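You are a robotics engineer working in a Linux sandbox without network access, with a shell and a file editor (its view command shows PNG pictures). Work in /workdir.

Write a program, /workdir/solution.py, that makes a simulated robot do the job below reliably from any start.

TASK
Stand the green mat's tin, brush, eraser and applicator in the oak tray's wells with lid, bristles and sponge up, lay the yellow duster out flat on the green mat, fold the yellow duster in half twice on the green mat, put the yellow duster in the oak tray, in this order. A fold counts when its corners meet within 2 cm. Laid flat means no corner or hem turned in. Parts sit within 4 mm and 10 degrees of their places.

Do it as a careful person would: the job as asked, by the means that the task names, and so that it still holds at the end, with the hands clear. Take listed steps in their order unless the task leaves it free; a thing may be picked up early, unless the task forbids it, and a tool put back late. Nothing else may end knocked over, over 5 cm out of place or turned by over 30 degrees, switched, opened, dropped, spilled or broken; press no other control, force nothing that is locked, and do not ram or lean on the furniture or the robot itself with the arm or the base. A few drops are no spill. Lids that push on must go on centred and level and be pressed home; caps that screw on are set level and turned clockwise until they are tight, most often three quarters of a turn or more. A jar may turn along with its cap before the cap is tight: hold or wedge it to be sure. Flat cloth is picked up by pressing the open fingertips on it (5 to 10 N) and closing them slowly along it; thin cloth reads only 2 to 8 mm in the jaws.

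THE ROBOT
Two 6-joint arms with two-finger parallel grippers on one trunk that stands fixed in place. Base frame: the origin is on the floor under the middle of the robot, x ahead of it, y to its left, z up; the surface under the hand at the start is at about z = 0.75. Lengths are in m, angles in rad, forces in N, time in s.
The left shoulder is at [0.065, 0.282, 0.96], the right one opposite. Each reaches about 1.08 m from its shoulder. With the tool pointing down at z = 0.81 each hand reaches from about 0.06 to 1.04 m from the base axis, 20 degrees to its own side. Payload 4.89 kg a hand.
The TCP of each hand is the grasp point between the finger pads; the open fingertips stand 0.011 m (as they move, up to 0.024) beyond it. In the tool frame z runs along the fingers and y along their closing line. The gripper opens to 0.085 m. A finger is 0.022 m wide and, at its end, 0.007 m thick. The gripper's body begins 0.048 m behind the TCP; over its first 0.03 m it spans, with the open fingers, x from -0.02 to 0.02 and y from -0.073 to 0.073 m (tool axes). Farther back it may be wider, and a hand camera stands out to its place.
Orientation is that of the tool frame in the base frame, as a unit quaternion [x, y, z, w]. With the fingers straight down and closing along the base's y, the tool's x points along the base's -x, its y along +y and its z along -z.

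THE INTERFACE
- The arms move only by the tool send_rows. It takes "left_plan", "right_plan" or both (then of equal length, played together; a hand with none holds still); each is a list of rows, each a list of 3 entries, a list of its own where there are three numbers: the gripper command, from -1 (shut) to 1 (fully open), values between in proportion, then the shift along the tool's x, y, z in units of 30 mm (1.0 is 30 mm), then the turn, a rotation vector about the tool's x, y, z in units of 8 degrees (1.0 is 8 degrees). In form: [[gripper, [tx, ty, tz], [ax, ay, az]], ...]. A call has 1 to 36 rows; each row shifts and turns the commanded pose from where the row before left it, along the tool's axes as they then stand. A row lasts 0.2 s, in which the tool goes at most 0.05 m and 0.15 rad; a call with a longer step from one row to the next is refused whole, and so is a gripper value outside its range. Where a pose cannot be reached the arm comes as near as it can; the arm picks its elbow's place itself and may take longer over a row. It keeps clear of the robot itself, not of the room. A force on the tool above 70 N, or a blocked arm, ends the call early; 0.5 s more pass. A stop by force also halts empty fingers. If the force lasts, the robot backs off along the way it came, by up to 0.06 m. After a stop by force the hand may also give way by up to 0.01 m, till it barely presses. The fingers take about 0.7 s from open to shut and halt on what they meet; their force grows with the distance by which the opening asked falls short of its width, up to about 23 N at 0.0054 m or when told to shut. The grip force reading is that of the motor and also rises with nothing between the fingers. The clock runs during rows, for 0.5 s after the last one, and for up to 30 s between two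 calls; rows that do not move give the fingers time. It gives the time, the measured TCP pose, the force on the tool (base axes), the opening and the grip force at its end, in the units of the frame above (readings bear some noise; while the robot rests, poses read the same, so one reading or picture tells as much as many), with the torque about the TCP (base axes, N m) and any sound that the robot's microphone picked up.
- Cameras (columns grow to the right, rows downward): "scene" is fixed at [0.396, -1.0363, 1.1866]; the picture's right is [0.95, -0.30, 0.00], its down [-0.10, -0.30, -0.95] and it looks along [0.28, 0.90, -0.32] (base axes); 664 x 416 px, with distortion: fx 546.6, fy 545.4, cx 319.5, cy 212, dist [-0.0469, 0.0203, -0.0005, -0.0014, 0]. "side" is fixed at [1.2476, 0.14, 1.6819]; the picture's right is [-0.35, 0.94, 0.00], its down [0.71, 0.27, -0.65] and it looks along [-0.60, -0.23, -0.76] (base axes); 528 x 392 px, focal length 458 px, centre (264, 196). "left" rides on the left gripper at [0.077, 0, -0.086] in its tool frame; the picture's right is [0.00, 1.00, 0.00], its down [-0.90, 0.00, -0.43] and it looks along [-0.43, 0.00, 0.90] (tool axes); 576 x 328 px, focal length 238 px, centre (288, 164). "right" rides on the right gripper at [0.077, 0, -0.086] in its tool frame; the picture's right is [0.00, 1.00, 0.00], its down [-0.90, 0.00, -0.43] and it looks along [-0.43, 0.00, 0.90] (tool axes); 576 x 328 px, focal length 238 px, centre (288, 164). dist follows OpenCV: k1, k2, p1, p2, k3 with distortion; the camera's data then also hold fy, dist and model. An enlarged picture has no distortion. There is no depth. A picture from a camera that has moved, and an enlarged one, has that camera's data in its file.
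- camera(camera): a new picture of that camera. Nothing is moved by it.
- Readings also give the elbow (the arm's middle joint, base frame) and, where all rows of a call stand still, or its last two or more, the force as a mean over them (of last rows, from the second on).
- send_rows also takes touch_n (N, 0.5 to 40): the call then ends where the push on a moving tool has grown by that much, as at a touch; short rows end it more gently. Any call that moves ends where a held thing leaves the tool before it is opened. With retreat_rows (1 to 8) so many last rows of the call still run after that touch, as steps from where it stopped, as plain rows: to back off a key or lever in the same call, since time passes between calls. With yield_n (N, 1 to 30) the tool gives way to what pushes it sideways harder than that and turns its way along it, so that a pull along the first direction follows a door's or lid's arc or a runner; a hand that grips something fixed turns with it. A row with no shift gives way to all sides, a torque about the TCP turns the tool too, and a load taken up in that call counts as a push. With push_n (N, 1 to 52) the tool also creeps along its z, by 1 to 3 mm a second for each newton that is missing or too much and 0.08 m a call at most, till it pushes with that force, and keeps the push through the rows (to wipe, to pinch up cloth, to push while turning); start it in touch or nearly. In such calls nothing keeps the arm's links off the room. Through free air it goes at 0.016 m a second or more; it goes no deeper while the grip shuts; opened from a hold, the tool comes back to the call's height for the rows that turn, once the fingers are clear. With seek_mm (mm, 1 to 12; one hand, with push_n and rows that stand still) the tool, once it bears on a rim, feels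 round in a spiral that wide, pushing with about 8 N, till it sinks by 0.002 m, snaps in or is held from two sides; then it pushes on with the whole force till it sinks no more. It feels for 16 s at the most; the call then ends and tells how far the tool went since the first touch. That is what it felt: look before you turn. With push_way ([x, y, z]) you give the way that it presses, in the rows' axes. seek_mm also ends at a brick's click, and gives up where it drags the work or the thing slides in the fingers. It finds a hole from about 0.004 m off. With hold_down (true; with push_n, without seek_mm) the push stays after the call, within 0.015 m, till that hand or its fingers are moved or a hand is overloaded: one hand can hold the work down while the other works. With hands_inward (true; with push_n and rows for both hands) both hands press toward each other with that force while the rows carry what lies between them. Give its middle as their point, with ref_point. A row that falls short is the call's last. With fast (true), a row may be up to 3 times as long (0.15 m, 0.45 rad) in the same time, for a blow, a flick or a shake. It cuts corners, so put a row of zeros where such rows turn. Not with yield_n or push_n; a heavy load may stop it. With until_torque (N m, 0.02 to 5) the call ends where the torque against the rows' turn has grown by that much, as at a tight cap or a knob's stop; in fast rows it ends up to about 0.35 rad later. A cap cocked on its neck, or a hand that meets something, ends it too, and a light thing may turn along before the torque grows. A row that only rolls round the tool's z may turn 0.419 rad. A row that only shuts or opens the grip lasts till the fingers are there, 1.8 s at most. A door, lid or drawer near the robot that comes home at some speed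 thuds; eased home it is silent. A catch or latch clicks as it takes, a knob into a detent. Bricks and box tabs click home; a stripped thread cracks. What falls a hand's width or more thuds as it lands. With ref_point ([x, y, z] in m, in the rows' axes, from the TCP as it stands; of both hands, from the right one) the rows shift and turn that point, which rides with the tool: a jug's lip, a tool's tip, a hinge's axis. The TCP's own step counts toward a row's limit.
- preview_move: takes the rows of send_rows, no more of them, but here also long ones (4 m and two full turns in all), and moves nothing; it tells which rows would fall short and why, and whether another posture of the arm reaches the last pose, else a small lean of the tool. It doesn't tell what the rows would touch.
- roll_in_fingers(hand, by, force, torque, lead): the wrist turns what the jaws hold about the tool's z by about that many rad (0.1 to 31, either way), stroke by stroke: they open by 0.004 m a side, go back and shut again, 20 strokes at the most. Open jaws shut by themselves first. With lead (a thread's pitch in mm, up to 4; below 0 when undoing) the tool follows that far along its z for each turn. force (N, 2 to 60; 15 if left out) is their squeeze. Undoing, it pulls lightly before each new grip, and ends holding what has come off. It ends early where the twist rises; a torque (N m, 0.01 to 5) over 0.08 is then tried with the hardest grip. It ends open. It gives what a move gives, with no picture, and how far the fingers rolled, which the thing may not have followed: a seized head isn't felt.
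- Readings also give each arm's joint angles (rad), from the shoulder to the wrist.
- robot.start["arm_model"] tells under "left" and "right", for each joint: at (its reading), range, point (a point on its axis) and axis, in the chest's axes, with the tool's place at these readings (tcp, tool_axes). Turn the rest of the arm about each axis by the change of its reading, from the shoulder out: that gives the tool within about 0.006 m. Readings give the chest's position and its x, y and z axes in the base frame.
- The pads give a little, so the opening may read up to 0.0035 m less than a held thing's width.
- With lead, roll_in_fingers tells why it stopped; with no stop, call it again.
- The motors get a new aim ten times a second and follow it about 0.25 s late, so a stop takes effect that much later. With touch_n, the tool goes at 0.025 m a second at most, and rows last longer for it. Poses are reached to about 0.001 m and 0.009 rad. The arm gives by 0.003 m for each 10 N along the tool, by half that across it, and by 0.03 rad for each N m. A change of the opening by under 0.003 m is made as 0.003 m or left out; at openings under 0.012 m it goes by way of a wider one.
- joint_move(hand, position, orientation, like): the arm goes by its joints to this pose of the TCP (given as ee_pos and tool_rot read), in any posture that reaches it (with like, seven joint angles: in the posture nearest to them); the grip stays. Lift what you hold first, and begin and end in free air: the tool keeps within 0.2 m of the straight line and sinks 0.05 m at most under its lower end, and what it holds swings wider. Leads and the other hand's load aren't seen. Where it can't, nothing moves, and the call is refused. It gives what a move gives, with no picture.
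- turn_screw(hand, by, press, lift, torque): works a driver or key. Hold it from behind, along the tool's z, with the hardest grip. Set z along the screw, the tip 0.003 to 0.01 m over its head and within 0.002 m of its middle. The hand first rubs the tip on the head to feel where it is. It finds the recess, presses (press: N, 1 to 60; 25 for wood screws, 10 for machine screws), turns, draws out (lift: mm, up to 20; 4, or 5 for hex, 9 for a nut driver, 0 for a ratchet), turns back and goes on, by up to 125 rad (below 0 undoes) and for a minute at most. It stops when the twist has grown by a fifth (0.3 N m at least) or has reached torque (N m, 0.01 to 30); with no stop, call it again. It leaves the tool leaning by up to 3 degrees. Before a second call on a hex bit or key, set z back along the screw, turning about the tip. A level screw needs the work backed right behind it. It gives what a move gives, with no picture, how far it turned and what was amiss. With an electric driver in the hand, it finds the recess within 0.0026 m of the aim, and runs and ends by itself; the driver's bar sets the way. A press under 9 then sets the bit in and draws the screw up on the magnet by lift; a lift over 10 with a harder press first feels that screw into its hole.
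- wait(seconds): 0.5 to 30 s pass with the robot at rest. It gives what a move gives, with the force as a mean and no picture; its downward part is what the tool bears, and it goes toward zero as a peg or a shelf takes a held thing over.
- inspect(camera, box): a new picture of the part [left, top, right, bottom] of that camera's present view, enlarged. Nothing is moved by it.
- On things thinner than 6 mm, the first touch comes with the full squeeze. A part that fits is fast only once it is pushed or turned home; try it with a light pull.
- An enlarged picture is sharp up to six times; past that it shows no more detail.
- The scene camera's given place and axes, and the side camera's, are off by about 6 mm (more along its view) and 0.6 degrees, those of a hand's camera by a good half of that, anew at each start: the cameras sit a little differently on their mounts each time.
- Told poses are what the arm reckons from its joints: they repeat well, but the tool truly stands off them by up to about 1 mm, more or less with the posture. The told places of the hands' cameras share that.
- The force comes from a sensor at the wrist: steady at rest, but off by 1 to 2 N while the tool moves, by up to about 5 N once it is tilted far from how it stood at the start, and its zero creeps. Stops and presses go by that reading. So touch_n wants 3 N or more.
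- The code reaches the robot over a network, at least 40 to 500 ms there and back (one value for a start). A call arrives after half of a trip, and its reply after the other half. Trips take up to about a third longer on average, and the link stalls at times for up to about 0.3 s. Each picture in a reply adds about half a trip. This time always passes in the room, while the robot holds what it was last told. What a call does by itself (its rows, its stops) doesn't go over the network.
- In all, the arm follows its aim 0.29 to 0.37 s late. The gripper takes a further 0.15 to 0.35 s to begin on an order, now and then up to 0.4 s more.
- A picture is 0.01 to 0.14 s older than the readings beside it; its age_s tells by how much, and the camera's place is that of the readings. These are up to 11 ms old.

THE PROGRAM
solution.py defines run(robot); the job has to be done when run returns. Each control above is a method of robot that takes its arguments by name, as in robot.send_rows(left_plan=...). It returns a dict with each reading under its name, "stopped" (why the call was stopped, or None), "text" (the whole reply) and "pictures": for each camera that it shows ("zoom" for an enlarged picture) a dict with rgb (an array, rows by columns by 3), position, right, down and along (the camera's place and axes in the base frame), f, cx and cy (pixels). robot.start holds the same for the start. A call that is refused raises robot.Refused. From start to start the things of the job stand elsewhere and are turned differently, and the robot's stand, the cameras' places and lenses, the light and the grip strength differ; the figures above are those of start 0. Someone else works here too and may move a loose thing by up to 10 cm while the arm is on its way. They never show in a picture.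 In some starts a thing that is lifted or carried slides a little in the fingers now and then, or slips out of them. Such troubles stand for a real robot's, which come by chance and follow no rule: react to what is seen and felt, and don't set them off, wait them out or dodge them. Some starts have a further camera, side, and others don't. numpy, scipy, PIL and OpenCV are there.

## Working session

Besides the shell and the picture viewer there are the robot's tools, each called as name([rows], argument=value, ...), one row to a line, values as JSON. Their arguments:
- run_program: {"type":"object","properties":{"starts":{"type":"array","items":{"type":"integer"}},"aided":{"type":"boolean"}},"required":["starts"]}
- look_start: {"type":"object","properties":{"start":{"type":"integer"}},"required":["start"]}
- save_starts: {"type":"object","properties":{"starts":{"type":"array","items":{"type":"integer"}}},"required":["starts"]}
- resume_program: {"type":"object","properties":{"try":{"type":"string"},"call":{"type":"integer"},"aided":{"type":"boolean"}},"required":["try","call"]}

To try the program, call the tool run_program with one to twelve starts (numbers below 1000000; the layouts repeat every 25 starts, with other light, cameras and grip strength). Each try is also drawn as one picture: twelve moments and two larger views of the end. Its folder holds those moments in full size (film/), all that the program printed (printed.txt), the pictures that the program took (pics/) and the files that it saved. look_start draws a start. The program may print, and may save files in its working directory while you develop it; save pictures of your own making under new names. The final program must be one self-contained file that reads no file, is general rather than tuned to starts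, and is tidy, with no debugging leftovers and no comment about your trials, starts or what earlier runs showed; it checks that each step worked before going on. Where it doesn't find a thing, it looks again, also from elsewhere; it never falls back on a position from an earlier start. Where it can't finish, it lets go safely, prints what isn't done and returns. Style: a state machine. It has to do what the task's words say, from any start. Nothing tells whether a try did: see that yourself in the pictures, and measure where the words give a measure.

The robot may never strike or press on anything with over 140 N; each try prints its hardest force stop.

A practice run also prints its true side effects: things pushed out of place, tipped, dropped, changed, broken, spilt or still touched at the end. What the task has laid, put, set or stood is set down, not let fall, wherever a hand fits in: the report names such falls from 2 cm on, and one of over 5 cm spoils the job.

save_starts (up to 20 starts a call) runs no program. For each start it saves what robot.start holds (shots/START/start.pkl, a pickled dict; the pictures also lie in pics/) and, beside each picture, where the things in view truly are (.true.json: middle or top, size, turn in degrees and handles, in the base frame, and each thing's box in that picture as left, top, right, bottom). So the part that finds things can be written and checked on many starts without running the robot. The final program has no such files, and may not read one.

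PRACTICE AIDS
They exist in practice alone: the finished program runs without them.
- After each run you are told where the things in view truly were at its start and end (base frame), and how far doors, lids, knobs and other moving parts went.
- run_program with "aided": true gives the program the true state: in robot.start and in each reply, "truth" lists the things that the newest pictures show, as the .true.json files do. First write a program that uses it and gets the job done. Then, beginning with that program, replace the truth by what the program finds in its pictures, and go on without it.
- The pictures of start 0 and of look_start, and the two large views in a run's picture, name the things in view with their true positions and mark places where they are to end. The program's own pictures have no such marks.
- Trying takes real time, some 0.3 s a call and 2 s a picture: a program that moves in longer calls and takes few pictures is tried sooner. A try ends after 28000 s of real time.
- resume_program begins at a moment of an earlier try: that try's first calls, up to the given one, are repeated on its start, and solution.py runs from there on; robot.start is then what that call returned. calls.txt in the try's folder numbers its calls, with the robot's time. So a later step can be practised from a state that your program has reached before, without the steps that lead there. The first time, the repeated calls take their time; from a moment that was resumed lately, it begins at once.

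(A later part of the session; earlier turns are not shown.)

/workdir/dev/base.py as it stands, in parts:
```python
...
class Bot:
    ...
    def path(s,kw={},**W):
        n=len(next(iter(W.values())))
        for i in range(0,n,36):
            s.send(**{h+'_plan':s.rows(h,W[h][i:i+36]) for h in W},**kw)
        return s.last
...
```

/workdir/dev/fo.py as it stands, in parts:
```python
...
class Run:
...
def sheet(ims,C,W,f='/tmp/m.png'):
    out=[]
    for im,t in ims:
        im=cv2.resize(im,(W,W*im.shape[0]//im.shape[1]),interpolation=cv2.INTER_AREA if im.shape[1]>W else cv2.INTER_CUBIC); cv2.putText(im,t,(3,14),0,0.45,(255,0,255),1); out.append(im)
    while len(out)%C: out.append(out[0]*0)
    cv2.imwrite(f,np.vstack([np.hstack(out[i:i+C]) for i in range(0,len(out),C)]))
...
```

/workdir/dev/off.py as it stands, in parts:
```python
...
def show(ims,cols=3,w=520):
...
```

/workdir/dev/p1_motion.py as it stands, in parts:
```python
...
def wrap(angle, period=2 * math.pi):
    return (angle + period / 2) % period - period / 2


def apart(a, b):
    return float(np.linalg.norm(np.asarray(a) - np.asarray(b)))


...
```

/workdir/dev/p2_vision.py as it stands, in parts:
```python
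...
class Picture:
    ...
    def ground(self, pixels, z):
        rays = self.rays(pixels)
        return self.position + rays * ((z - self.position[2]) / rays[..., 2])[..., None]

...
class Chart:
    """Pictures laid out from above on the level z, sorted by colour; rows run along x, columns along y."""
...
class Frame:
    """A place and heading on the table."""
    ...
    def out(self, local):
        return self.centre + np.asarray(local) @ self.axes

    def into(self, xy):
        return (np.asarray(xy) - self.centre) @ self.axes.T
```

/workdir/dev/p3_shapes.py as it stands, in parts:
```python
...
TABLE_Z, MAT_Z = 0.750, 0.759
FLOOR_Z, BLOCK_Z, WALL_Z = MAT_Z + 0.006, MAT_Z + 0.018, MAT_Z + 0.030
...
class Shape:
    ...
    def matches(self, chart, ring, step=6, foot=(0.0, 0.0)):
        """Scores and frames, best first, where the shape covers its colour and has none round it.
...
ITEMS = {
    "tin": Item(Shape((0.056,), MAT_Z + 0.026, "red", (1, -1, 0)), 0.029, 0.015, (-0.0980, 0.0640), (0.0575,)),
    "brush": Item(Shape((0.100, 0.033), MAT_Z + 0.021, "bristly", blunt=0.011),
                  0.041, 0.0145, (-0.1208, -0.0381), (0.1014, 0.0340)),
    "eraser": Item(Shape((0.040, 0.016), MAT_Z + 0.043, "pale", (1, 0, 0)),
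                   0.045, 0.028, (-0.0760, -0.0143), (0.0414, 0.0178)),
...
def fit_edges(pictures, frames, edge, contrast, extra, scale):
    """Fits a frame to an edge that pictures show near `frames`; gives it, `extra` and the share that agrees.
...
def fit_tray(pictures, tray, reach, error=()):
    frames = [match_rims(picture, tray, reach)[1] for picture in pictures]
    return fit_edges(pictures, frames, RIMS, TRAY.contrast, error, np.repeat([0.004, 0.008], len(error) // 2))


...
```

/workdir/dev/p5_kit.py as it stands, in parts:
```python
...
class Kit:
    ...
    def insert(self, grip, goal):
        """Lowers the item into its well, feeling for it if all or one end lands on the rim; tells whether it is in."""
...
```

```bash
cd /workdir/runs/092_start228; sed -n '20,95p' calls.txt | cut -c1-150; ls pics | head -60 | tr '\n' ' '; cat /workdir/dev/fo.py; sed -n 1,32p /workdir/dev/p3_shapes.py; sed -n 40,180p /workdir/dev/p3_shapes.py
```

```text
20 28.2 s send_rows
21 31.0 s send_rows
22 31.2 s inspect
23 32.3 s send_rows
24 35.2 s send_rows
25 35.3 s inspect
26 37.9 s send_rows
27 40.1 s send_rows
28 40.2 s inspect
29 41.5 s send_rows
30 45.1 s send_rows
31 45.2 s inspect
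32 46.3 s send_rows
33 48.0 s send_rows
34 48.1 s inspect
35 49.8 s send_rows
36 51.9 s send_rows
37 54.4 s send_rows
38 56.6 s send_rows
39 57.8 s send_rows
40 60.4 s send_rows
41 60.5 s camera
42 62.7 s send_rows
43 65.7 s send_rows
44 65.8 s inspect
45 67.1 s send_rows
46 70.7 s send_rows
47 70.8 s inspect
48 71.9 s send_rows
49 73.6 s send_rows
50 73.7 s inspect
51 75.4 s send_rows
52 77.5 s send_rows
53 79.8 s send_rows
54 82.5 s send_rows
55 84.1 s send_rows
56 85.5 s send_rows
57 90.0 s send_rows
58 92.0 s send_rows
59 93.8 s send_rows
60 94.8 s send_rows
61 97.7 s send_rows
62 97.8 s inspect
63 99.2 s send_rows
64 102.1 s send_rows
65 102.2 s camera
66 104.3 s send_rows
67 107.2 s send_rows
68 107.3 s inspect
69 108.7 s send_rows
70 112.2 s send_rows
71 112.3 s inspect
72 113.6 s send_rows
73 115.8 s send_rows
74 115.9 s inspect
75 117.7 s send_rows
76 120.4 s send_rows
77 122.0 s send_rows
78 126.2 s send_rows
79 127.7 s send_rows
80 129.1 s send_rows
81 132.1 s send_rows
82 149.5 s send_rows
83 152.7 s send_rows
84 154.6 s send_rows
85 156.4 s send_rows
86 157.4 s send_rows
87 162.5 s send_rows
88 162.6 s inspect
89 164.0 s send_rows
90 166.9 s send_rows
91 167.1 s camera
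92 169.1 s send_rows
93 172.1 s send_rows
94 172.2 s inspect
95 173.5 s send_rows
000_left.json 000_left.png 000_right.json 000_right.png 000_scene.json 000_scene.png 000_side.json 000_side.png 003_left.json 003_left.png 004_right.json 004_right.png 008_left.json 008_left.png 011_left.json 011_left.png 015_zoom.json 015_zoom.png 020_zoom.json 020_zoom.png 023_zoom.json 023_zoom.png 027_zoom.json 027_zoom.png 030_zoom.json 030_zoom.png 034_zoom.json 034_zoom.png 038_zoom.json 038_zoom.png 041_zoom.json 041_zoom.png 050_left.json 050_left.png 054_zoom.json 054_zoom.png 058_zoom.json 058_zoom.png 061_zoom.json 061_zoom.png 077_zoom.json 077_zoom.png 080_left.json 080_left.png 084_zoom.json 084_zoom.png 088_zoom.json 088_zoom.png 091_zoom.json 091_zoom.png 109_zoom.json 109_zoom.png 113_left.json 113_left.png 116_zoom.json 116_zoom.png 120_zoom.json 120_zoom.png 123_zoom.json 123_zoom.png """offline access to final-build runs"""
from off import *
from p8_duster import *
import json
MATS={0:(.70,-.19),13:(.70,-.19),21:(.70,-.19),1:(.85,-.09),2:(.85,-.09),10:(.85,-.09),17:(.85,-.09),3:(.85,-.14),15:(.85,-.14),19:(.85,-.14),22:(.85,-.14),4:(.85,-.29),5:(.70,-.14),6:(.75,-.24),8:(.75,-.24),9:(.75,-.24),11:(.75,-.24),16:(.75,-.24),7:(.75,-.09),12:(.8,-.14),14:(.75,-.19),24:(.75,-.19),18:(.8,-.19),20:(.8,-.24),23:(.75,-.29)}
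class Run:
    def __init__(s,run):
        s.dir=f'/workdir/runs/{run}'; s.n=int(re.search(r'start(\d+)',run).group(1)); s.mat=np.array(MATS[s.n%25]); s.tray=Frame(s.mat+(.062,.215),0.0)
        C=[l.split() for l in open(s.dir+'/calls.txt')]; s.calls=[(int(c[0]),float(c[1])) for c in C if c[3] in('camera','inspect')]
        fs=sorted([f for f in glob.glob(s.dir+'/pics/*.png') if '/000_' not in f],key=lambda f:int(f.split('/')[-1].split('_')[0]))
        s.files=fs[-len(s.calls):]; s.meta=[json.load(open(f[:-3]+'json')) for f in s.files]
        s.bal={h:white_balance(np.float32(data(f'{s.dir}/pics/000_{h}.png')['rgb'])) for h in HANDS}
    def pic(s,k,hand='left'): return Picture(data(s.files[k]),np.zeros(6),s.bal[hand])
def sheet(ims,C,W,f='/tmp/m.png'):
    out=[]
    for im,t in ims:
        im=cv2.resize(im,(W,W*im.shape[0]//im.shape[1]),interpolation=cv2.INTER_AREA if im.shape[1]>W else cv2.INTER_CUBIC); cv2.putText(im,t,(3,14),0,0.45,(255,0,255),1); out.append(im)
    while len(out)%C: out.append(out[0]*0)
    cv2.imwrite(f,np.vstack([np.hstack(out[i:i+C]) for i in range(0,len(out),C)]))
import re
from p2_vision import *  # build: drop


# ---------------------------------------------------------------- the mat, the tray and the kit

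TABLE_Z, MAT_Z = 0.750, 0.759
FLOOR_Z, BLOCK_Z, WALL_Z = MAT_Z + 0.006, MAT_Z + 0.018, MAT_Z + 0.030
BLOCK_END = -0.054          # in the tray's frame: the wells lie before this, the compartment behind
COMPARTMENT, COMPARTMENT_SIZE = np.array([0.046, 0.0]), np.array([0.19, 0.184])


def line_edge(start, end, z, margin=0.003):
    """Points on a level edge: x, y, z, then the direction to the left of its run."""
    start, end = np.array(start), np.array(end)
    way, length = unit(end - start), apart(start, end)
    return [[*(start + way * s), z, *across(way)]
            for s in np.linspace(margin, length - margin, max(5, round(length / 0.004)))]


class Shape:
    """A disc (size: diameter) or a rectangle (size: length, width) of one colour, at the level z."""

    def __init__(self, size, z, colour=None, contrast=None, blunt=0.003):
        self.size, self.z, self.colour, self.contrast = np.array(size), z, colour, contrast
        self.round = len(size) == 1
        if self.round:
            ways = [along(a) for a in np.linspace(0, 2 * math.pi, max(24, round(size[0] * 800)), endpoint=False)]
            self.edge = np.array([[*(way * size[0] / 2), z, *way] for way in ways])
        else:
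            box = np.array([[-1, -1], [-1, 1], [1, 1], [1, -1]]) * self.size / 2
            self.edge = np.vstack([line_edge(box[k - 1], box[k], z, blunt) for k in range(4)])

    def matches(self, chart, ring, step=6, foot=(0.0, 0.0)):
        """Scores and frames, best first, where the shape covers its colour and has none round it.

        Seen from aside, a thing's foot seems shifted by `foot`; its sides then count neither way.
        """
        colour = np.where(chart.seen, 2.0 * getattr(chart, self.colour) - 1.0, 0.0).astype(np.float32)
        half = math.ceil((np.linalg.norm(self.size) / 2 + ring + np.linalg.norm(foot)) / chart.cell)
        offsets = (np.moveaxis(np.indices((2 * half + 1,) * 2), 0, -1) - half) * chart.cell
        angles, fits = np.radians([0] if self.round else np.arange(-90, 90, step)), []
        for angle in angles:
            levels = [self.beyond(Frame(np.multiply(foot, t), angle).into(offsets)) for t in (0, 0.3, 0.6, 1)]
            inside, outside = levels[0] < 0, np.abs(np.min(levels, 0) - ring / 2) < ring / 2
            pattern = np.float32(inside / inside.sum() - outside / outside.sum()) / 2
            fits.append(cv2.filter2D(colour, -1, pattern, borderType=cv2.BORDER_CONSTANT))
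        best = np.max(fits, 0)
        peaks = np.argwhere((best == ndimage.maximum_filter(best, half)) & (best > 0.3))
        return sorted(((float(best[i, j]), Frame(chart.place((i, j)), angles[np.argmax([f[i, j] for f in fits])]))
                       for i, j in peaks), key=lambda match: -match[0])


class Item:
    """A piece of the kit: how it looks from above, where its well is, and how it is held."""

    def __init__(self, shape, height, tips, well, clearance, stand=0.0):
        self.shape, self.height = shape, height
        self.stand = stand                  # how far its holder raises it
        self.tips = tips                    # how far above its foot the fingertips hold it
        self.well = Frame(well, math.pi / 2)
        self.hole = Shape(clearance, BLOCK_Z)


MAT = Shape((0.44, 0.70), MAT_Z, "green")
TRAY = Shape((0.292, 0.206), BLOCK_Z + 0.006, "wood", (1, 0, 0))
ITEMS = {
    "tin": Item(Shape((0.056,), MAT_Z + 0.026, "red", (1, -1, 0)), 0.029, 0.015, (-0.0980, 0.0640), (0.0575,)),
    "brush": Item(Shape((0.100, 0.033), MAT_Z + 0.021, "bristly", blunt=0.011),
                  0.041, 0.0145, (-0.1208, -0.0381), (0.1014, 0.0340)),
    "eraser": Item(Shape((0.040, 0.016), MAT_Z + 0.043, "pale", (1, 0, 0)),
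                   0.045, 0.028, (-0.0760, -0.0143), (0.0414, 0.0178)),
    "applicator": Item(Shape((0.025,), MAT_Z + 0.057, "black"),
                       0.063, 0.034, (-0.0760, -0.0731), (0.0144,), stand=0.004),
}


def tray_rims():
    """The tray's top edges, each point with the direction off the top face."""
    rims = [np.column_stack([item.well.out(item.hole.edge[:, :2]), item.hole.edge[:, 2],
                             -item.hole.edge[:, 3:] @ item.well.axes]) for item in ITEMS.values()]
    x, y = TRAY.size / 2
    for z, way in ((BLOCK_Z, [(BLOCK_END - 0.008, -y), (-x, -y), (-x, y), (BLOCK_END - 0.008, y)]),
                   (WALL_Z, [(BLOCK_END, y), (x, y), (x, -y), (BLOCK_END, -y)])):
        rims += [line_edge(start, end, z) for start, end in zip(way, way[1:])]
    return np.vstack(rims)


RIMS = tray_rims()


def match_rims(picture, tray, reach):
    """Slides and turns the tray's frame to where its rims best match a picture; gives score and frame."""
    shifts = np.moveaxis(np.indices((25, 25)), 0, -1).reshape(-1, 2) * reach / 12 - reach
    turns = np.linspace(-1, 1, 9) * reach * 3
    pivot = tray.out((-0.1, 0.0))
    score = np.zeros((len(turns), len(shifts)))
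    for z in (BLOCK_Z, WALL_Z):
        rims = RIMS[RIMS[:, 2] == z]
        chart = Chart([picture], tray.centre, 0.2, z, 0.0007)
        shade = cv2.GaussianBlur(np.log(chart.rgb[..., 0] + 8), (0, 0), 0.6 + reach * 70)
        slopes = [slope * ndimage.binary_erosion(chart.seen, iterations=3) for slope in np.gradient(shade)]
        for k, extra in enumerate(turns):
            frame = Frame(pivot + along(tray.angle + extra) * 0.1, tray.angle + extra)
            xy, off = frame.out(rims[:, :2]) + shifts[:, None], rims[:, 3:] @ frame.axes
            drop = -sum(chart.value(slopes[i], xy) * off[:, i] for i in range(2))
            score[k] += np.clip(drop, -0.05, 0.05).sum(1)
    k, j = np.unravel_index(score.argmax(), score.shape)
    angle = tray.angle + turns[k]
    return score[k, j], Frame(pivot + along(angle) * 0.1 + shifts[j], angle)


def trace(picture, edge, frame, reach, contrast):
    """The points of an edge that a picture shows within `reach` of their places, and their pixels.

    `contrast` weighs the colours that fall across the edge; without it, any change counts.
    """
    steps = np.arange(-reach - 0.0008, reach + 0.00081, 0.0001)
    xy, off = frame.out(edge[:, :2]), edge[:, 3:] @ frame.axes
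    colour, seen = 20.0, True
    for aside in (-0.0012, -0.0006, 0.0, 0.0006, 0.0012):
        line = (xy + aside * off[:, ::-1] * [-1, 1])[:, None] + steps[:, None] * off[:, None]
        rgb, clear = picture.sample(np.dstack([line, edge[:, 2:3] + 0 * steps]))
        colour, seen = colour + rgb, seen & clear.all(1)
    slope = ndimage.gaussian_filter1d(colour / colour.max(1)[:, None, :1], 3.0, axis=1, order=1)[:, 8:-8]
    drop = -slope @ contrast if contrast else np.linalg.norm(slope, axis=-1)
    peak = drop.argmax(1)
    good = seen & (drop.max(1) > 0.008) & (peak > 0) & (peak < drop.shape[1] - 1)
    found = np.column_stack([xy + steps[peak + 8, None] * off, edge[:, 2]])
    return edge[good], picture.pixels(found[good])


def fit_edges(pictures, frames, edge, contrast, extra, scale):
    """Fits a frame to an edge that pictures show near `frames`; gives it, `extra` and the share that agrees.

    `extra` is fitted along, and expected to be of the size `scale`: one value is the height by
    which the edge stands higher than given, six are the camera's error.
    """
    def misses(values):
        frame, found = Frame(values[:2], values[2]), []
        for picture, (points, pixels) in zip(pictures, traces):
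            if len(extra) == 6:
                picture.correct(values[3:])
            seen = picture.ground(pixels, points[:, 2] + (values[3] if len(extra) == 1 else 0.0))
            found.append(((frame.into(seen[:, :2]) - points[:, :2]) * points[:, 3:]).sum(1))
        return np.concatenate([*found, values[3:] / scale * 0.0002, [(values[2] - first[2]) * 1e-4]])

    values = first = np.array([*frames[0].centre, frames[0].angle, *extra])
    for reach in (0.004, 0.003, 0.002, 0.001):
        raised = edge + np.array([0, 0, values[3] if len(extra) == 1 else 0.0, 0, 0])
        traces = [trace(picture, raised, frame, reach, contrast) for picture, frame in zip(pictures, frames)]
        traces = [(points - (raised - edge)[0], pixels) for points, pixels in traces]
        if sum(len(points) for points, _ in traces) < 12:
            return frames[0], extra, 0.0
        values = optimize.least_squares(misses, values, loss="cauchy", f_scale=reach / 4, x_scale=0.001).x
        frames = [Frame(values[:2], values[2])] * len(pictures)
    agreeing = (np.abs(misses(values)[:-len(extra) - 1]) < 0.0006).sum()
    return frames[0], values[3:], agreeing / (len(edge) * len(pictures))


def fit_tray(pictures, tray, reach, error=()):
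    frames = [match_rims(picture, tray, reach)[1] for picture in pictures]
    return fit_edges(pictures, frames, RIMS, TRAY.contrast, error, np.repeat([0.004, 0.008], len(error) // 2))


def spot_tray(pictures):
    """The tray's rough frame in wide pictures, with x from the wells to the compartment, or None."""
    found = TRAY.matches(Chart(pictures, (0.8, 0.0), np.array([0.44, 0.72]), TRAY.z, 0.004), 0.02, 3)
    if not found or found[0][0] < 0.55:
        return None
    ends = [Frame(found[0][1].centre, found[0][1].angle + half_turn) for half_turn in (0.0, math.pi)]
    return max((match_rims(picture, end, 0.02) for picture in pictures for end in ends), key=lambda m: m[0])[1]
```

```bash
cd /workdir/dev; cat > /tmp/k1.py <<'E'
import sys; sys.path.insert(0,'/workdir/dev')
from fo import *
r=Run('092_start228')
ims=[(cv2.imread(f),'%d k%d'%(r.calls[k][0],k)) for k,f in enumerate(r.files) if 47<=r.calls[k][0]<=110]
sheet([(cv2.resize(i,(576,328)),t) for i,t in ims],4,440)
E
./py /tmp/k1.py; cat ../runs/092_start228/printed.txt | head -3; ls ../runs/092_start228
```

```text
stow: it slipped out of the fingers
stow: the brush was not found
stow: the brush was not found
calls.txt
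film
film.png
pics
printed.txt
solution.py
```

View /tmp/m.png

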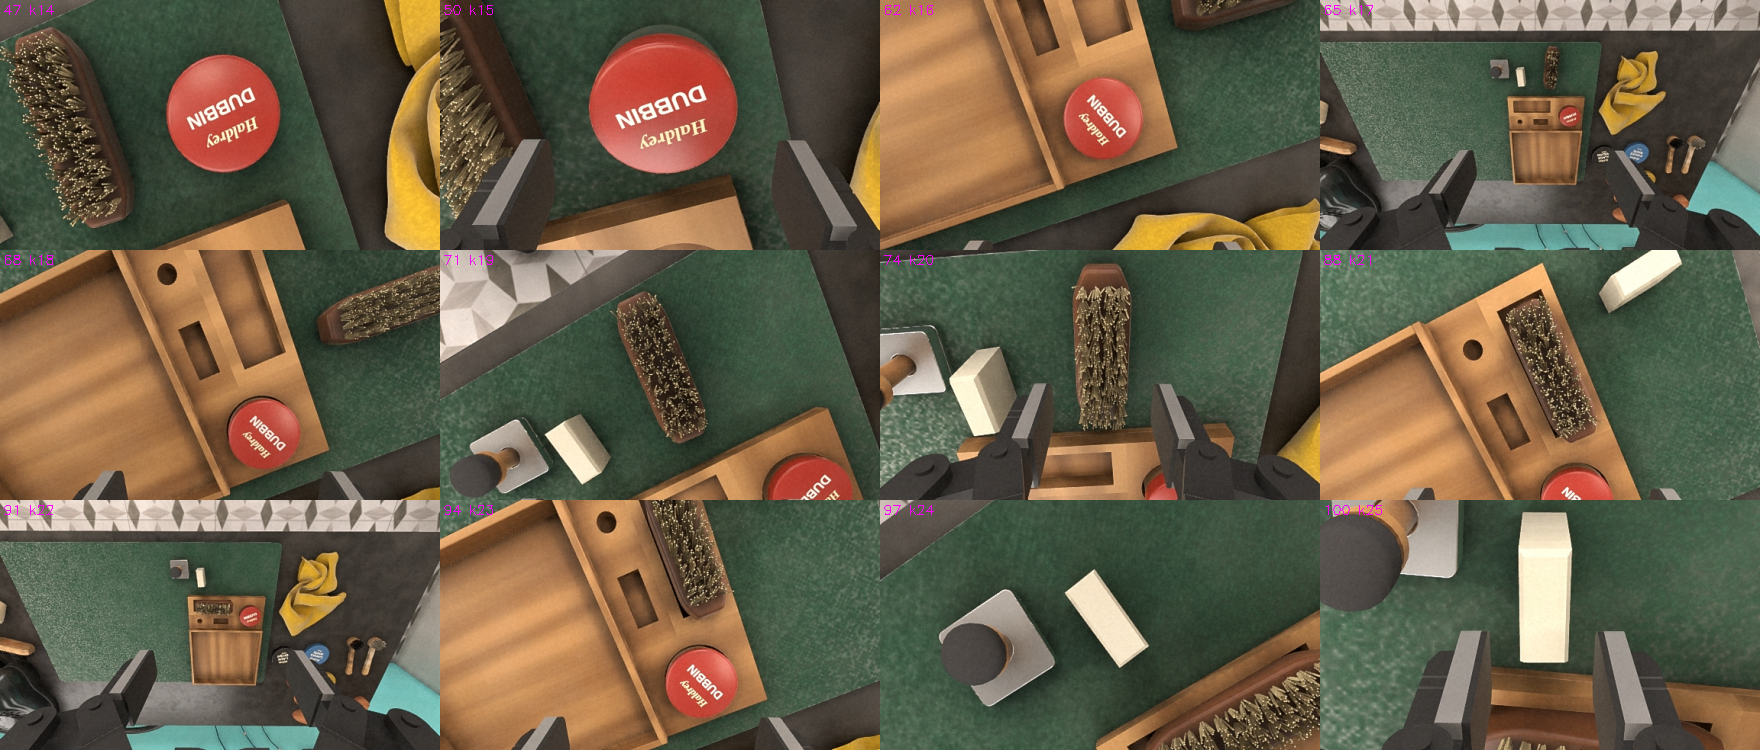

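```bash
cd /workdir/dev; cat off.py | head -30; sed -n 60,95p p4_eyes.py; cat > /tmp/k2.py <<'E'
import sys; sys.path.insert(0,'/workdir/dev')
from fo import *
r=Run('092_start228')
ks=[k for k in range(len(r.files)) if r.calls[k][0]>=150][:24]
sheet([(cv2.resize(cv2.imread(r.files[k]),(576,328)),'%d k%d t%d'%(r.calls[k][0],k,r.calls[k][1])) for k in ks],5,350)
E
./py /tmp/k2.py
```

```text
import json,cv2,numpy as np,glob,sys,time
np.set_printoptions(suppress=True,linewidth=170)
def data(f):
    c=json.load(open(f[:-4]+'.json')); c['rgb']=cv2.imread(f)[:,:,::-1].copy(); return c
def pics(run,pat='*'): return sorted(f for f in glob.glob(f'/workdir/runs/{run}/pics/{pat}.png'))
def show(ims,cols=3,w=520):
    out=[]
    for im in ims:
        im=np.clip(im,0,255).astype(np.uint8)
        if im.ndim==2: im=np.dstack([im]*3)
        out.append(cv2.resize(im,(w,int(w*im.shape[0]/im.shape[1])),interpolation=cv2.INTER_AREA))
    H=max(i.shape[0] for i in out); out=[np.vstack([i,np.zeros((H-i.shape[0],w,3),np.uint8)]) for i in out]
    while len(out)%cols: out.append(out[0]*0)
    cv2.imwrite('/tmp/m.png',np.vstack([np.hstack(out[k:k+cols]) for k in range(0,len(out),cols)])[:,:,::-1])
def truth(s):
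    T={}
    for f in glob.glob(f'/workdir/shots/{s%25}/pics/*.true.json'):
        for t in json.load(open(f))['things']:
            if 'centre' in t: T[t['name']]=t
            elif t['name']=='oak tray' and 'top' in t: T['m']=np.array(t['top'][:2])-[.108,.215]
    return T
KEYS=dict(tin='red dubbin tin',brush='goat-hair buffing brush',eraser='suede eraser',applicator='sponge-tipped applicator')
            p, rot = self.rig.pose(hand)
            local = (rot.T @ (target - p) - CAMERA_AT) @ CAMERA_AXES
            size = np.array(lens["rgb"].shape[1::-1], float)
            span = size * min(1.0, 2 * lens["f"] * half / local[2] / size[1])
            corner = np.clip([lens["cx"], lens["cy"]] + lens["f"] * local[:2] / local[2] - span / 2, 0, size - span)
            box = [int(v) for v in (*corner, *(corner + span))]
            data = self.rig.robot.inspect(camera=hand, box=box)["pictures"]["zoom"]
        return Picture(data, self.error[hand], self.balance[hand], self.rig.gap(hand))

    def peer(self, hand, target, distance, half, yaws=None, swing=0.0):
        """Goes over the target and takes an enlarged picture of it."""
        ahead = heading(outward(hand, target))
        yaws = yaws or [ahead + SIDE[hand] * (extra + swing) for extra in (0.0, 0.8, 1.6, 2.2)]
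        self.travel({hand: viewpoint(hand, target, distance, yaws)}, OPEN)
        return self.look(hand, target, half)

    def overview(self, spots):
        """Wide pictures of the table from over each hand's spot."""
        self.travel({hand: (at(xy, 1.16), reaching(hand, at(xy, 1.16), 0.0)) for hand, xy in spots.items()}, OPEN)
        return [self.look(hand) for hand in spots]

    def calibrate(self, hand, tray):
        """Fits how the hand's camera sits on its mount from views all round the wells; gives the tray."""
        wells = at(tray.out((-0.09, 0.0)), BLOCK_Z)
        ahead = heading(outward(hand, wells))
        pictures = []
        for swing, distance, aside in ((-2.2, 0.22, 0), (0, 0.26, -0.13), (0, 0.26, 0.13), (1, 0.36, 0), (2.2, 0.22, 0)):
            spot = wells + at(across(along(ahead)), 0) * aside
            self.travel({hand: viewpoint(hand, spot, distance, [ahead + swing])}, OPEN)
            pictures.append(self.look(hand, wells, 0.1))
        tray, error, share = fit_tray(pictures, tray, 0.012, np.zeros(6))
        note("calibrate", hand, tray.centre * 1000, tray.angle, error * 1000, share)  # dbg
        if share < 0.3:
            raise Setback("the tray's wells are not where they seemed")
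        self.error[hand] = error
        return tray
```

View /tmp/m.png

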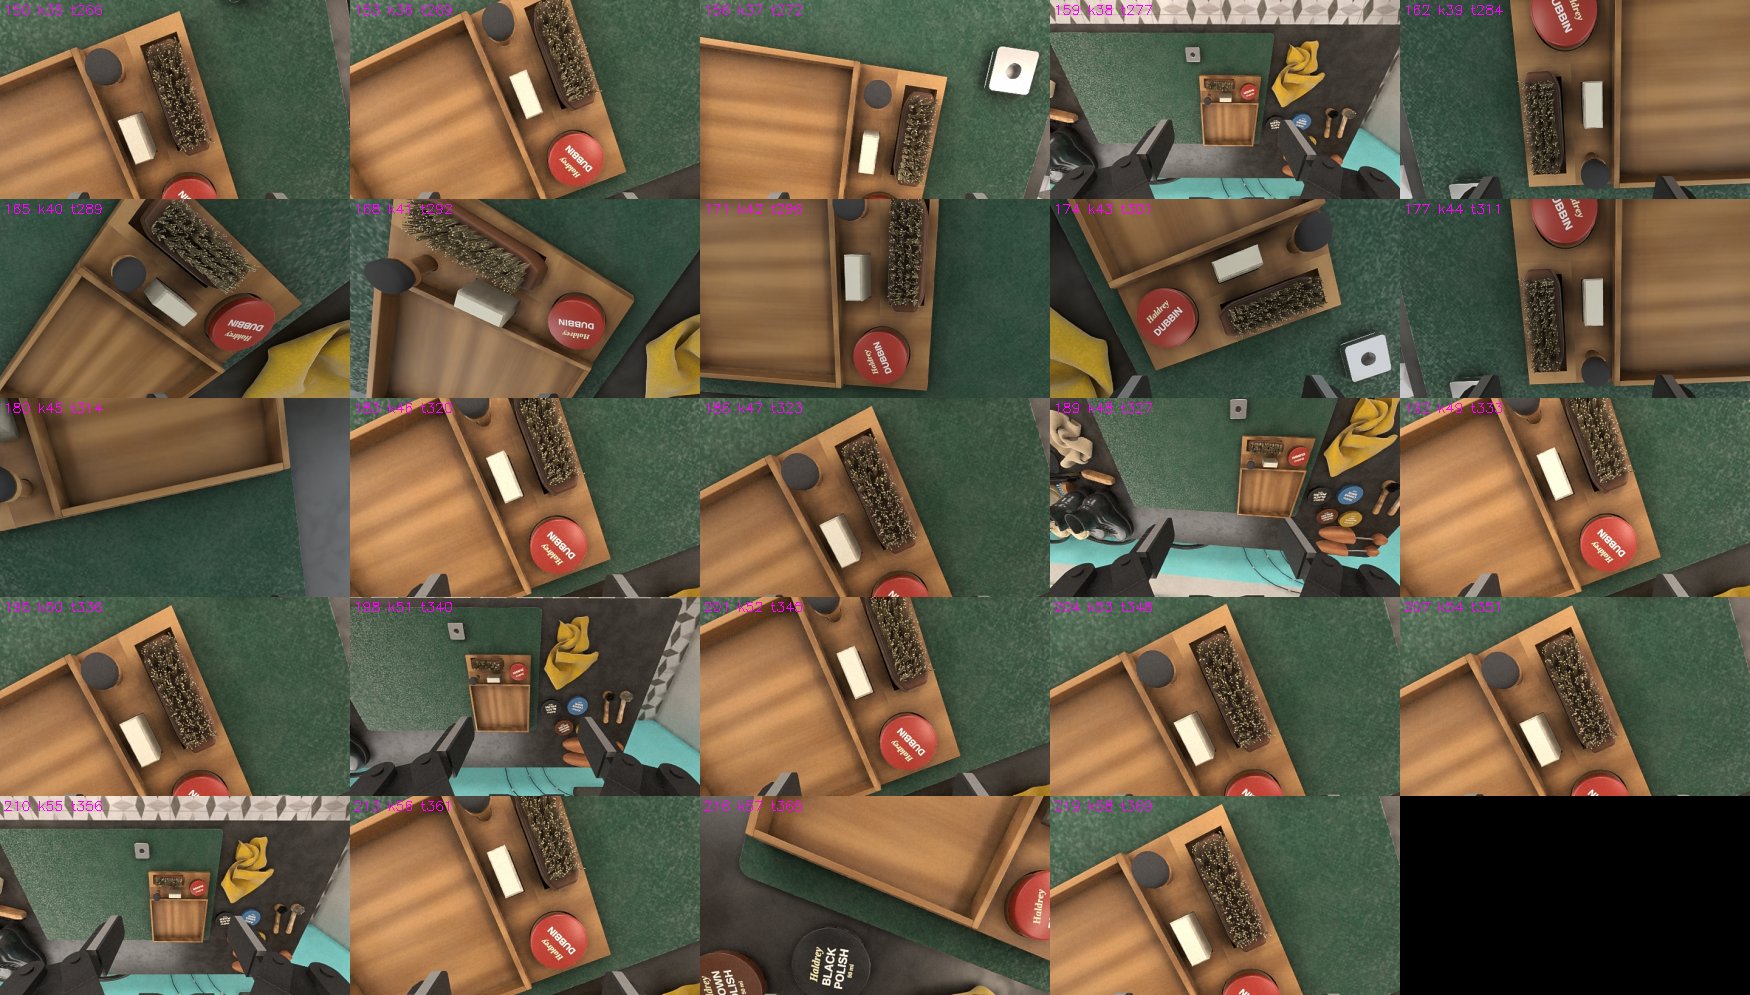

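```bash
cd /workdir/dev; grep -n "def bristly" -A12 p2_vision.py; cat > /tmp/k3.py <<'E'
import sys; sys.path.insert(0,'/workdir/dev')
from fo import *
import p8_duster as P
r=Run('092_start228'); it=ITEMS['brush']; shape=it.shape
tray=Frame(np.array([.908,.075]),math.radians(-1)); 
ims=[]
for k in (21,35,37,47,50,53,54,58,61,62,65):
    if k>=len(r.files) or 'zoom' not in r.files[k]: continue
    pic=r.pic(k); t,_,sh=fit_tray([pic],tray,0.012)
    well=Frame(t.out(it.well.centre),t.angle+it.well.angle)
    foot=FLOOR_Z+.005; z=shape.z+foot-MAT_Z
    ch=Chart([pic],well.centre,0.1,z,0.001); f=shape.matches(ch,0.005,4); ims.append(ch.bristly*255)
    s='k%d tray %.2f '%(k,sh)
    if f:
        fr,rise,share=fit_edges([pic],[f[0][1]],shape.edge+[0,0,foot-MAT_Z,0,0],shape.contrast,[0.0],0.02)
        s+='match %.2f at %s fit %s ang %.1f rise %.1f share %.2f'%(f[0][0],np.round(well.into(f[0][1].centre)*1000,1),np.round(well.into(fr.centre)*1000,1),math.degrees(wrap(fr.angle-well.angle,math.pi)),rise[0]*1000,share)
    fr,rise,share=fit_edges([pic],[well],shape.edge+[0,0,FLOOR_Z-MAT_Z,0,0],shape.contrast,[0.0],0.02)
    print(s,'| seated',np.round(well.into(fr.centre)*1000,1),'rise %.1f share %.2f'%(rise[0]*1000,share))
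# seated brushes of the other starts
for n in range(229,240):
    r=Run('092_start%d'%n); out=[]
    for k in range(len(r.files)):
        if 'zoom' not in r.files[k] or r.calls[k][1]<60 or (k>60 and k<len(r.files)-8): continue
        m=r.meta[k]; p=np.array(m['position']); a=np.array(m['along']); pic=r.pic(k)
        c=pic.ground(np.array([[pic.rgb.shape[1]/2,pic.rgb.shape[0]/2]]),FLOOR_Z+.021)[0]
        if apart(c[:2],r.tray.out(it.well.centre))>.008: continue
        t,_,sh=fit_tray([pic],r.tray,0.012); well=Frame(t.out(it.well.centre),t.angle+it.well.angle)
        f=shape.matches(Chart([pic],well.centre,0.1,shape.z+FLOOR_Z-MAT_Z,0.001),0.005,4)
        fr,rise,share=fit_edges([pic],[well],shape.edge+[0,0,FLOOR_Z-MAT_Z,0,0],shape.contrast,[0.0],0.02)
        out.append('m%.2f %s s%s r%.1f %.2f'%(f[0][0] if f else 0,np.round(well.into(f[0][1].centre)*1000) if f else '',np.round(well.into(fr.centre)*1000,1),rise[0]*1000,share))
    print(n,' | '.join(out))
show(ims,5,300)
E
time ./py /tmp/k3.py
```

```text
94:    def bristly(self):
95-        level = np.uint8(40 * np.log(self.rgb[..., 1] + 8))
96-        window = 2 * round(0.0045 / self.cell) + 1
97-        rough = cv2.GaussianBlur(25 * np.float32(cv2.absdiff(level, cv2.medianBlur(level, window))), (0, 0), window / 6)
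98-        return self.seen & (cv2.medianBlur(np.uint8(np.clip(rough, 0, 255)), window) > 45) & ~self.green & ~self.red
99-
100-    def place(self, index):
101-        return self.origin + self.cell * np.asarray(index, float)
102-
103-    def value(self, layer, xy):
104-        index = np.moveaxis((np.asarray(xy) - self.origin) / self.cell, -1, 0)
105-        flat = ndimage.map_coordinates(layer.astype(np.float32), index.reshape(2, -1), order=1)
106-        return flat.reshape(index.shape[1:])
k21 tray 0.49 match 0.50 at [ 0. -3.] fit [ 1.5 -0.3] ang -0.1 rise -4.3 share 0.64 | seated [-1.7 -0.9] rise -12.7 share 0.62
k35 tray 0.42 match 0.49 at [ 0. -4.] fit [-0.4 -0.2] ang -0.1 rise -12.6 share 0.68 | seated [-2.8 -1. ] rise -17.7 share 0.73
k37 tray 0.37 match 0.50 at [9.9 6.1] fit [13.3  9.7] ang -0.1 rise -17.4 share 0.76 | seated [ 0.4 -1.6] rise 4.7 share 0.68
k47 tray 0.42 match 0.50 at [-1. -4.] fit [-1.9 -2.3] ang -2.1 rise -19.4 share 0.62 | seated [-1.9 -0.9] rise -14.6 share 0.77
k50 tray 0.42 match 0.51 at [-0.1  8. ] fit [-0.3  8.5] ang -0.1 rise -12.4 share 0.82 | seated [-0.5 -0.3] rise -7.9 share 0.76
k53 tray 0.43 match 0.50 at [-0.1  8. ] fit [-0.7  8.8] ang 0.0 rise -13.9 share 0.79 | seated [-2.  -0.1] rise -14.7 share 0.71
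k54 tray 0.40 match 0.50 at [-0.1  8. ] fit [-0.3  8.5] ang -0.0 rise -12.2 share 0.74 | seated [-1.9 -0.5] rise -14.3 share 0.68
k58 tray 0.40 match 0.50 at [-0.1  8. ] fit [-0.1  8.5] ang -0.1 rise -11.7 share 0.79 | seated [-2.  -0.9] rise -14.7 share 0.68
k61 tray 0.07  | seated [0. 0.] rise 0.0 share 0.00
k62 tray 0.41 match 0.52 at [0.9 8. ] fit [4.8 5.7] ang 0.1 rise 5.6 share 0.83 | seated [-2.4 -0.4] rise -15.2 share 0.68
k65 tray 0.33 match 0.50 at [ 8.  -5.9] fit [7.3 3.3] ang 0.6 rise -43.1 share 0.62 | seated [ 4.5 -0.5] rise 5.5 share 0.53
229 m0.62 [-1.  8.] s[-1.6  0.2] r-5.0 0.76 | m0.62 [1. 9.] s[0.1 0.9] r-5.0 0.70 | m0.61 [-0.  9.] s[0.1 0.8] r-4.8 0.68
230 m0.60 [-1. -3.] s[-0.8 -0.1] r-2.5 0.61 | m0.61 [0. 9.] s[-0.8  0.7] r-2.3 0.86 | m0.61 [0. 9.] s[-0.8  0.8] r-2.3 0.80
231 m0.51 [ 2. -4.] s[ 1.9 -0.8] r5.9 0.88 | m0.52 [2. 9.] s[ 1.6 -0.7] r4.8 0.92 | m0.52 [2. 9.] s[ 1.5 -0.4] r4.5 0.82
232 m0.58 [2. 9.] s[ 0.8 -0.6] r2.0 0.80 | m0.56 [1. 9.] s[-0.  -0.5] r-1.8 0.62 | m0.57 [1. 9.] s[ 0.8 -0.7] r2.0 0.86
233 m0.61 [-1. -2.] s[-1.4  0.6] r-5.8 0.92 | m0.53 [2. 9.] s[ 0.9 -0.4] r2.6 0.82 | m0.54 [2. 9.] s[ 0.9 -0.4] r2.3 0.79
234 m0.62 [ 0. -2.] s[-0.2  0.1] r-4.7 0.80 | m0.60 [1. 9.] s[0.5 0.4] r-1.7 0.65 | m0.59 [1. 9.] s[0.4 0.4] r-1.6 0.65
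235 m0.61 [ 1. -2.] s[ 0.5 -0.1] r-2.3 0.70 | m0.60 [1. 9.] s[0.4 0.3] r-2.7 0.86 | m0.61 [1. 9.] s[0.4 0.2] r-2.6 0.74 | m0.61 [1. 9.] s[0.3 0.3] r-2.7 0.73
236 m0.62 [-1. -2.] s[-1.6  0.5] r-4.4 0.65 | m0.57 [1. 9.] s[0.3 0.1] r2.4 0.82 | m0.57 [1. 9.] s[0.3 0.1] r2.3 0.80
237 m0.62 [-1. -2.] s[-1.   0.6] r-5.4 0.68 | m0.61 [-1.  9.] s[-1.   0.6] r-5.4 0.76 | m0.62 [-1.  9.] s[-1.1  0.6] r-5.4 0.79
238 m0.59 [0. 9.] s[-0.2 -0.1] r0.5 0.85 | m0.59 [1. 9.] s[-0.1 -0.4] r0.6 0.83 | m0.57 [-0.  9.] s[-0.1 -0.4] r0.7 0.83
239 m0.60 [-0.  8.] s[-0.4 -0.2] r-2.8 0.83 | m0.60 [-0.  9.] s[-0.5 -0.2] r-2.7 0.86 | m0.60 [-0.  9.] s[-0.5 -0.2] r-2.7 0.85
real	0m35.525s
user	0m33.289s
sys	0m1.054s
```

View /tmp/m.png

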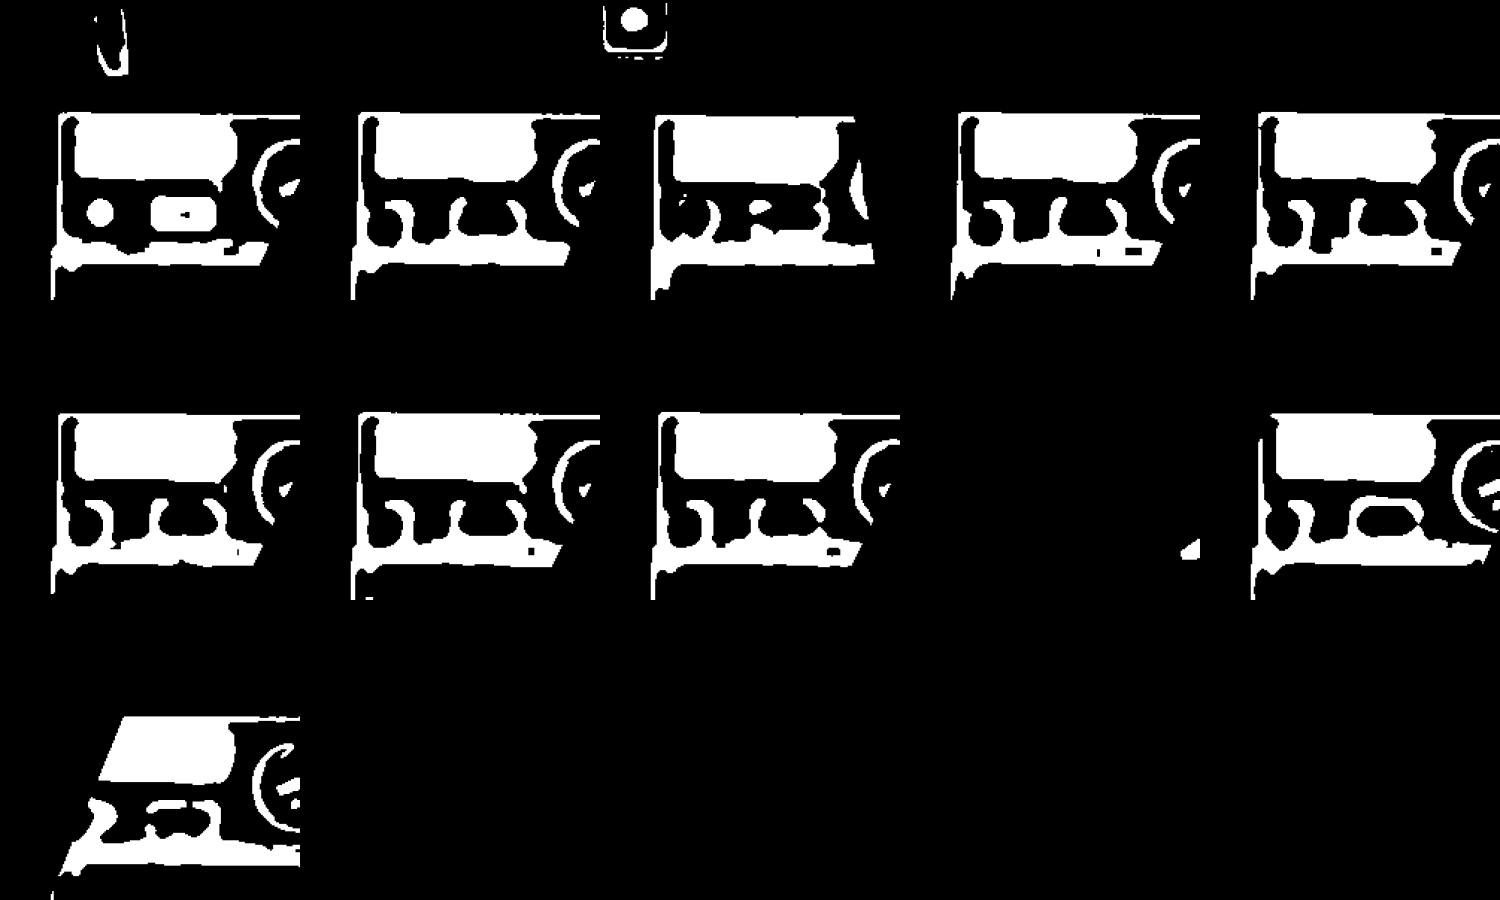

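```bash
cd /workdir/dev; cat > /tmp/k4.py <<'E'
import glob
rows=[]
for f in sorted(glob.glob('/workdir/runs/0[789]*_start*/notes.txt')):
    cur=None
    for l in open(f):
        w=l.split()
        if w[2]=='measure': name=w[3]
        if w[2]=='lowered': cur=[f.split('/')[-2],name,'L%.1f'%(float(w[3])*1000-765)]
        if cur and w[2]=='sought': cur.append('S%.1f'%(float(w[5])*1000-765))
        if cur and w[2]=='rocked': cur.append('R%.1f'%(float(w[3])*1000-765))
        if cur and w[2] in('seated','SETBACK'): cur.append(' '.join(w[2:])[:60]); rows.append(cur); cur=None
print(len(rows))
for r in rows:
    if len(r)>4: print(*r)
E
python3 /tmp/k4.py | cut -c1-130; cat > /tmp/k5.py <<'E'
import sys; sys.path.insert(0,'/workdir/dev')
from fo import *
ims=[]
for n in (229,238,239):
    r=Run('092_start%d'%n)
    ks=[k for k in range(len(r.files)) if (lambda im:((im[...,2]>150)&(im[...,0]<90)&(im[...,1]>120)).mean()>0.15)(cv2.imread(r.files[k]))][-4:]
    ims+=[(cv2.resize(cv2.imread(r.files[k]),(576,328)),'%d c%d k%d'%(n,r.calls[k][0],k)) for k in ks]
sheet(ims,4,460)
E
./py /tmp/k5.py
```

```text
243
070_start0 brush L12.0 S1.0 seated brush [0.3702 0.6385] [-0.05258] 0.7879 1
070_start0 applicator L10.7 S-0.9 seated applicator [-0.3063 0.6567] [-0.2649] 1 1
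070_start4 eraser L9.1 S9.1 SETBACK it did not go into its well
070_start4 eraser L5.8 S5.7 seated eraser [0.05644 -0.2497] [0.7797] 1 1
071_start12 brush L10.1 S-1.1 seated brush [0.1581 0.1452] [-0.4126] 0.6818 1
071_start7 eraser L8.6 S0.2 seated eraser [-0.3936 -0.02024] [2.448] 1 1
082_start12 brush L12.9 S2.1 seated brush [0.2506 0.2618] [0.3609] 0.7424 1
082_start3 brush L11.3 S0.1 seated brush [0.2273 0.1448] [-0.3238] 0.8333 1
082_start5 brush L11.8 S0.7 seated brush [0.1853 -0.6427] [0.1249] 0.6515 1
082_start8 brush L11.3 S4.7 seated brush [-0.05067 -9.837] [-48.63] 0.4697 1
084_start103 brush L11.1 S0.0 seated brush [0.6473 -0.7425] [-0.4368] 0.6818 1
084_start114 brush L8.0 S-1.2 seated brush [0.2064 0.4252] [0.02005] 0.6818 1
086_start102 eraser L3.5 S3.4 R3.4 seated eraser [0.4371 -0.5578] [1.504] 1 1
086_start108 brush L14.2 S2.4 seated brush [-0.8028 1.158] [0.2532] 0.803 1
086_start108 eraser L16.4 S15.7 SETBACK it slipped out of the fingers
086_start117 brush L14.8 S3.6 R3.6 seated brush [0.04439 -0.8779] [-0.2088] 0.8788 1
086_start117 eraser L16.5 S15.7 SETBACK it slipped out of the fingers
086_start119 brush L9.9 S4.3 R3.8 seated brush [0.2623 -0.2739] [-0.3318] 0.7273 1
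086_start148 eraser L16.3 S15.7 SETBACK it slipped out of the fingers
091_start107 brush L11.4 S0.4 seated brush [0.03795 0.4643] [0.2291] 0.6667 1
091_start108 brush L23.9 S18.0 SETBACK the brush did not go into its well
091_start219 brush L10.4 S3.0 R1.8 seated brush [-0.1853 0.5945] [0.1444] 0.6818 1
091_start220 brush L11.0 S5.6 R4.2 seated brush [0.1494 0.2663] [0.1959] 0.7121 1
091_start226 applicator L8.3 S-3.6 seated applicator [0.09374 -0.2622] [-0.7996] 1 1
```

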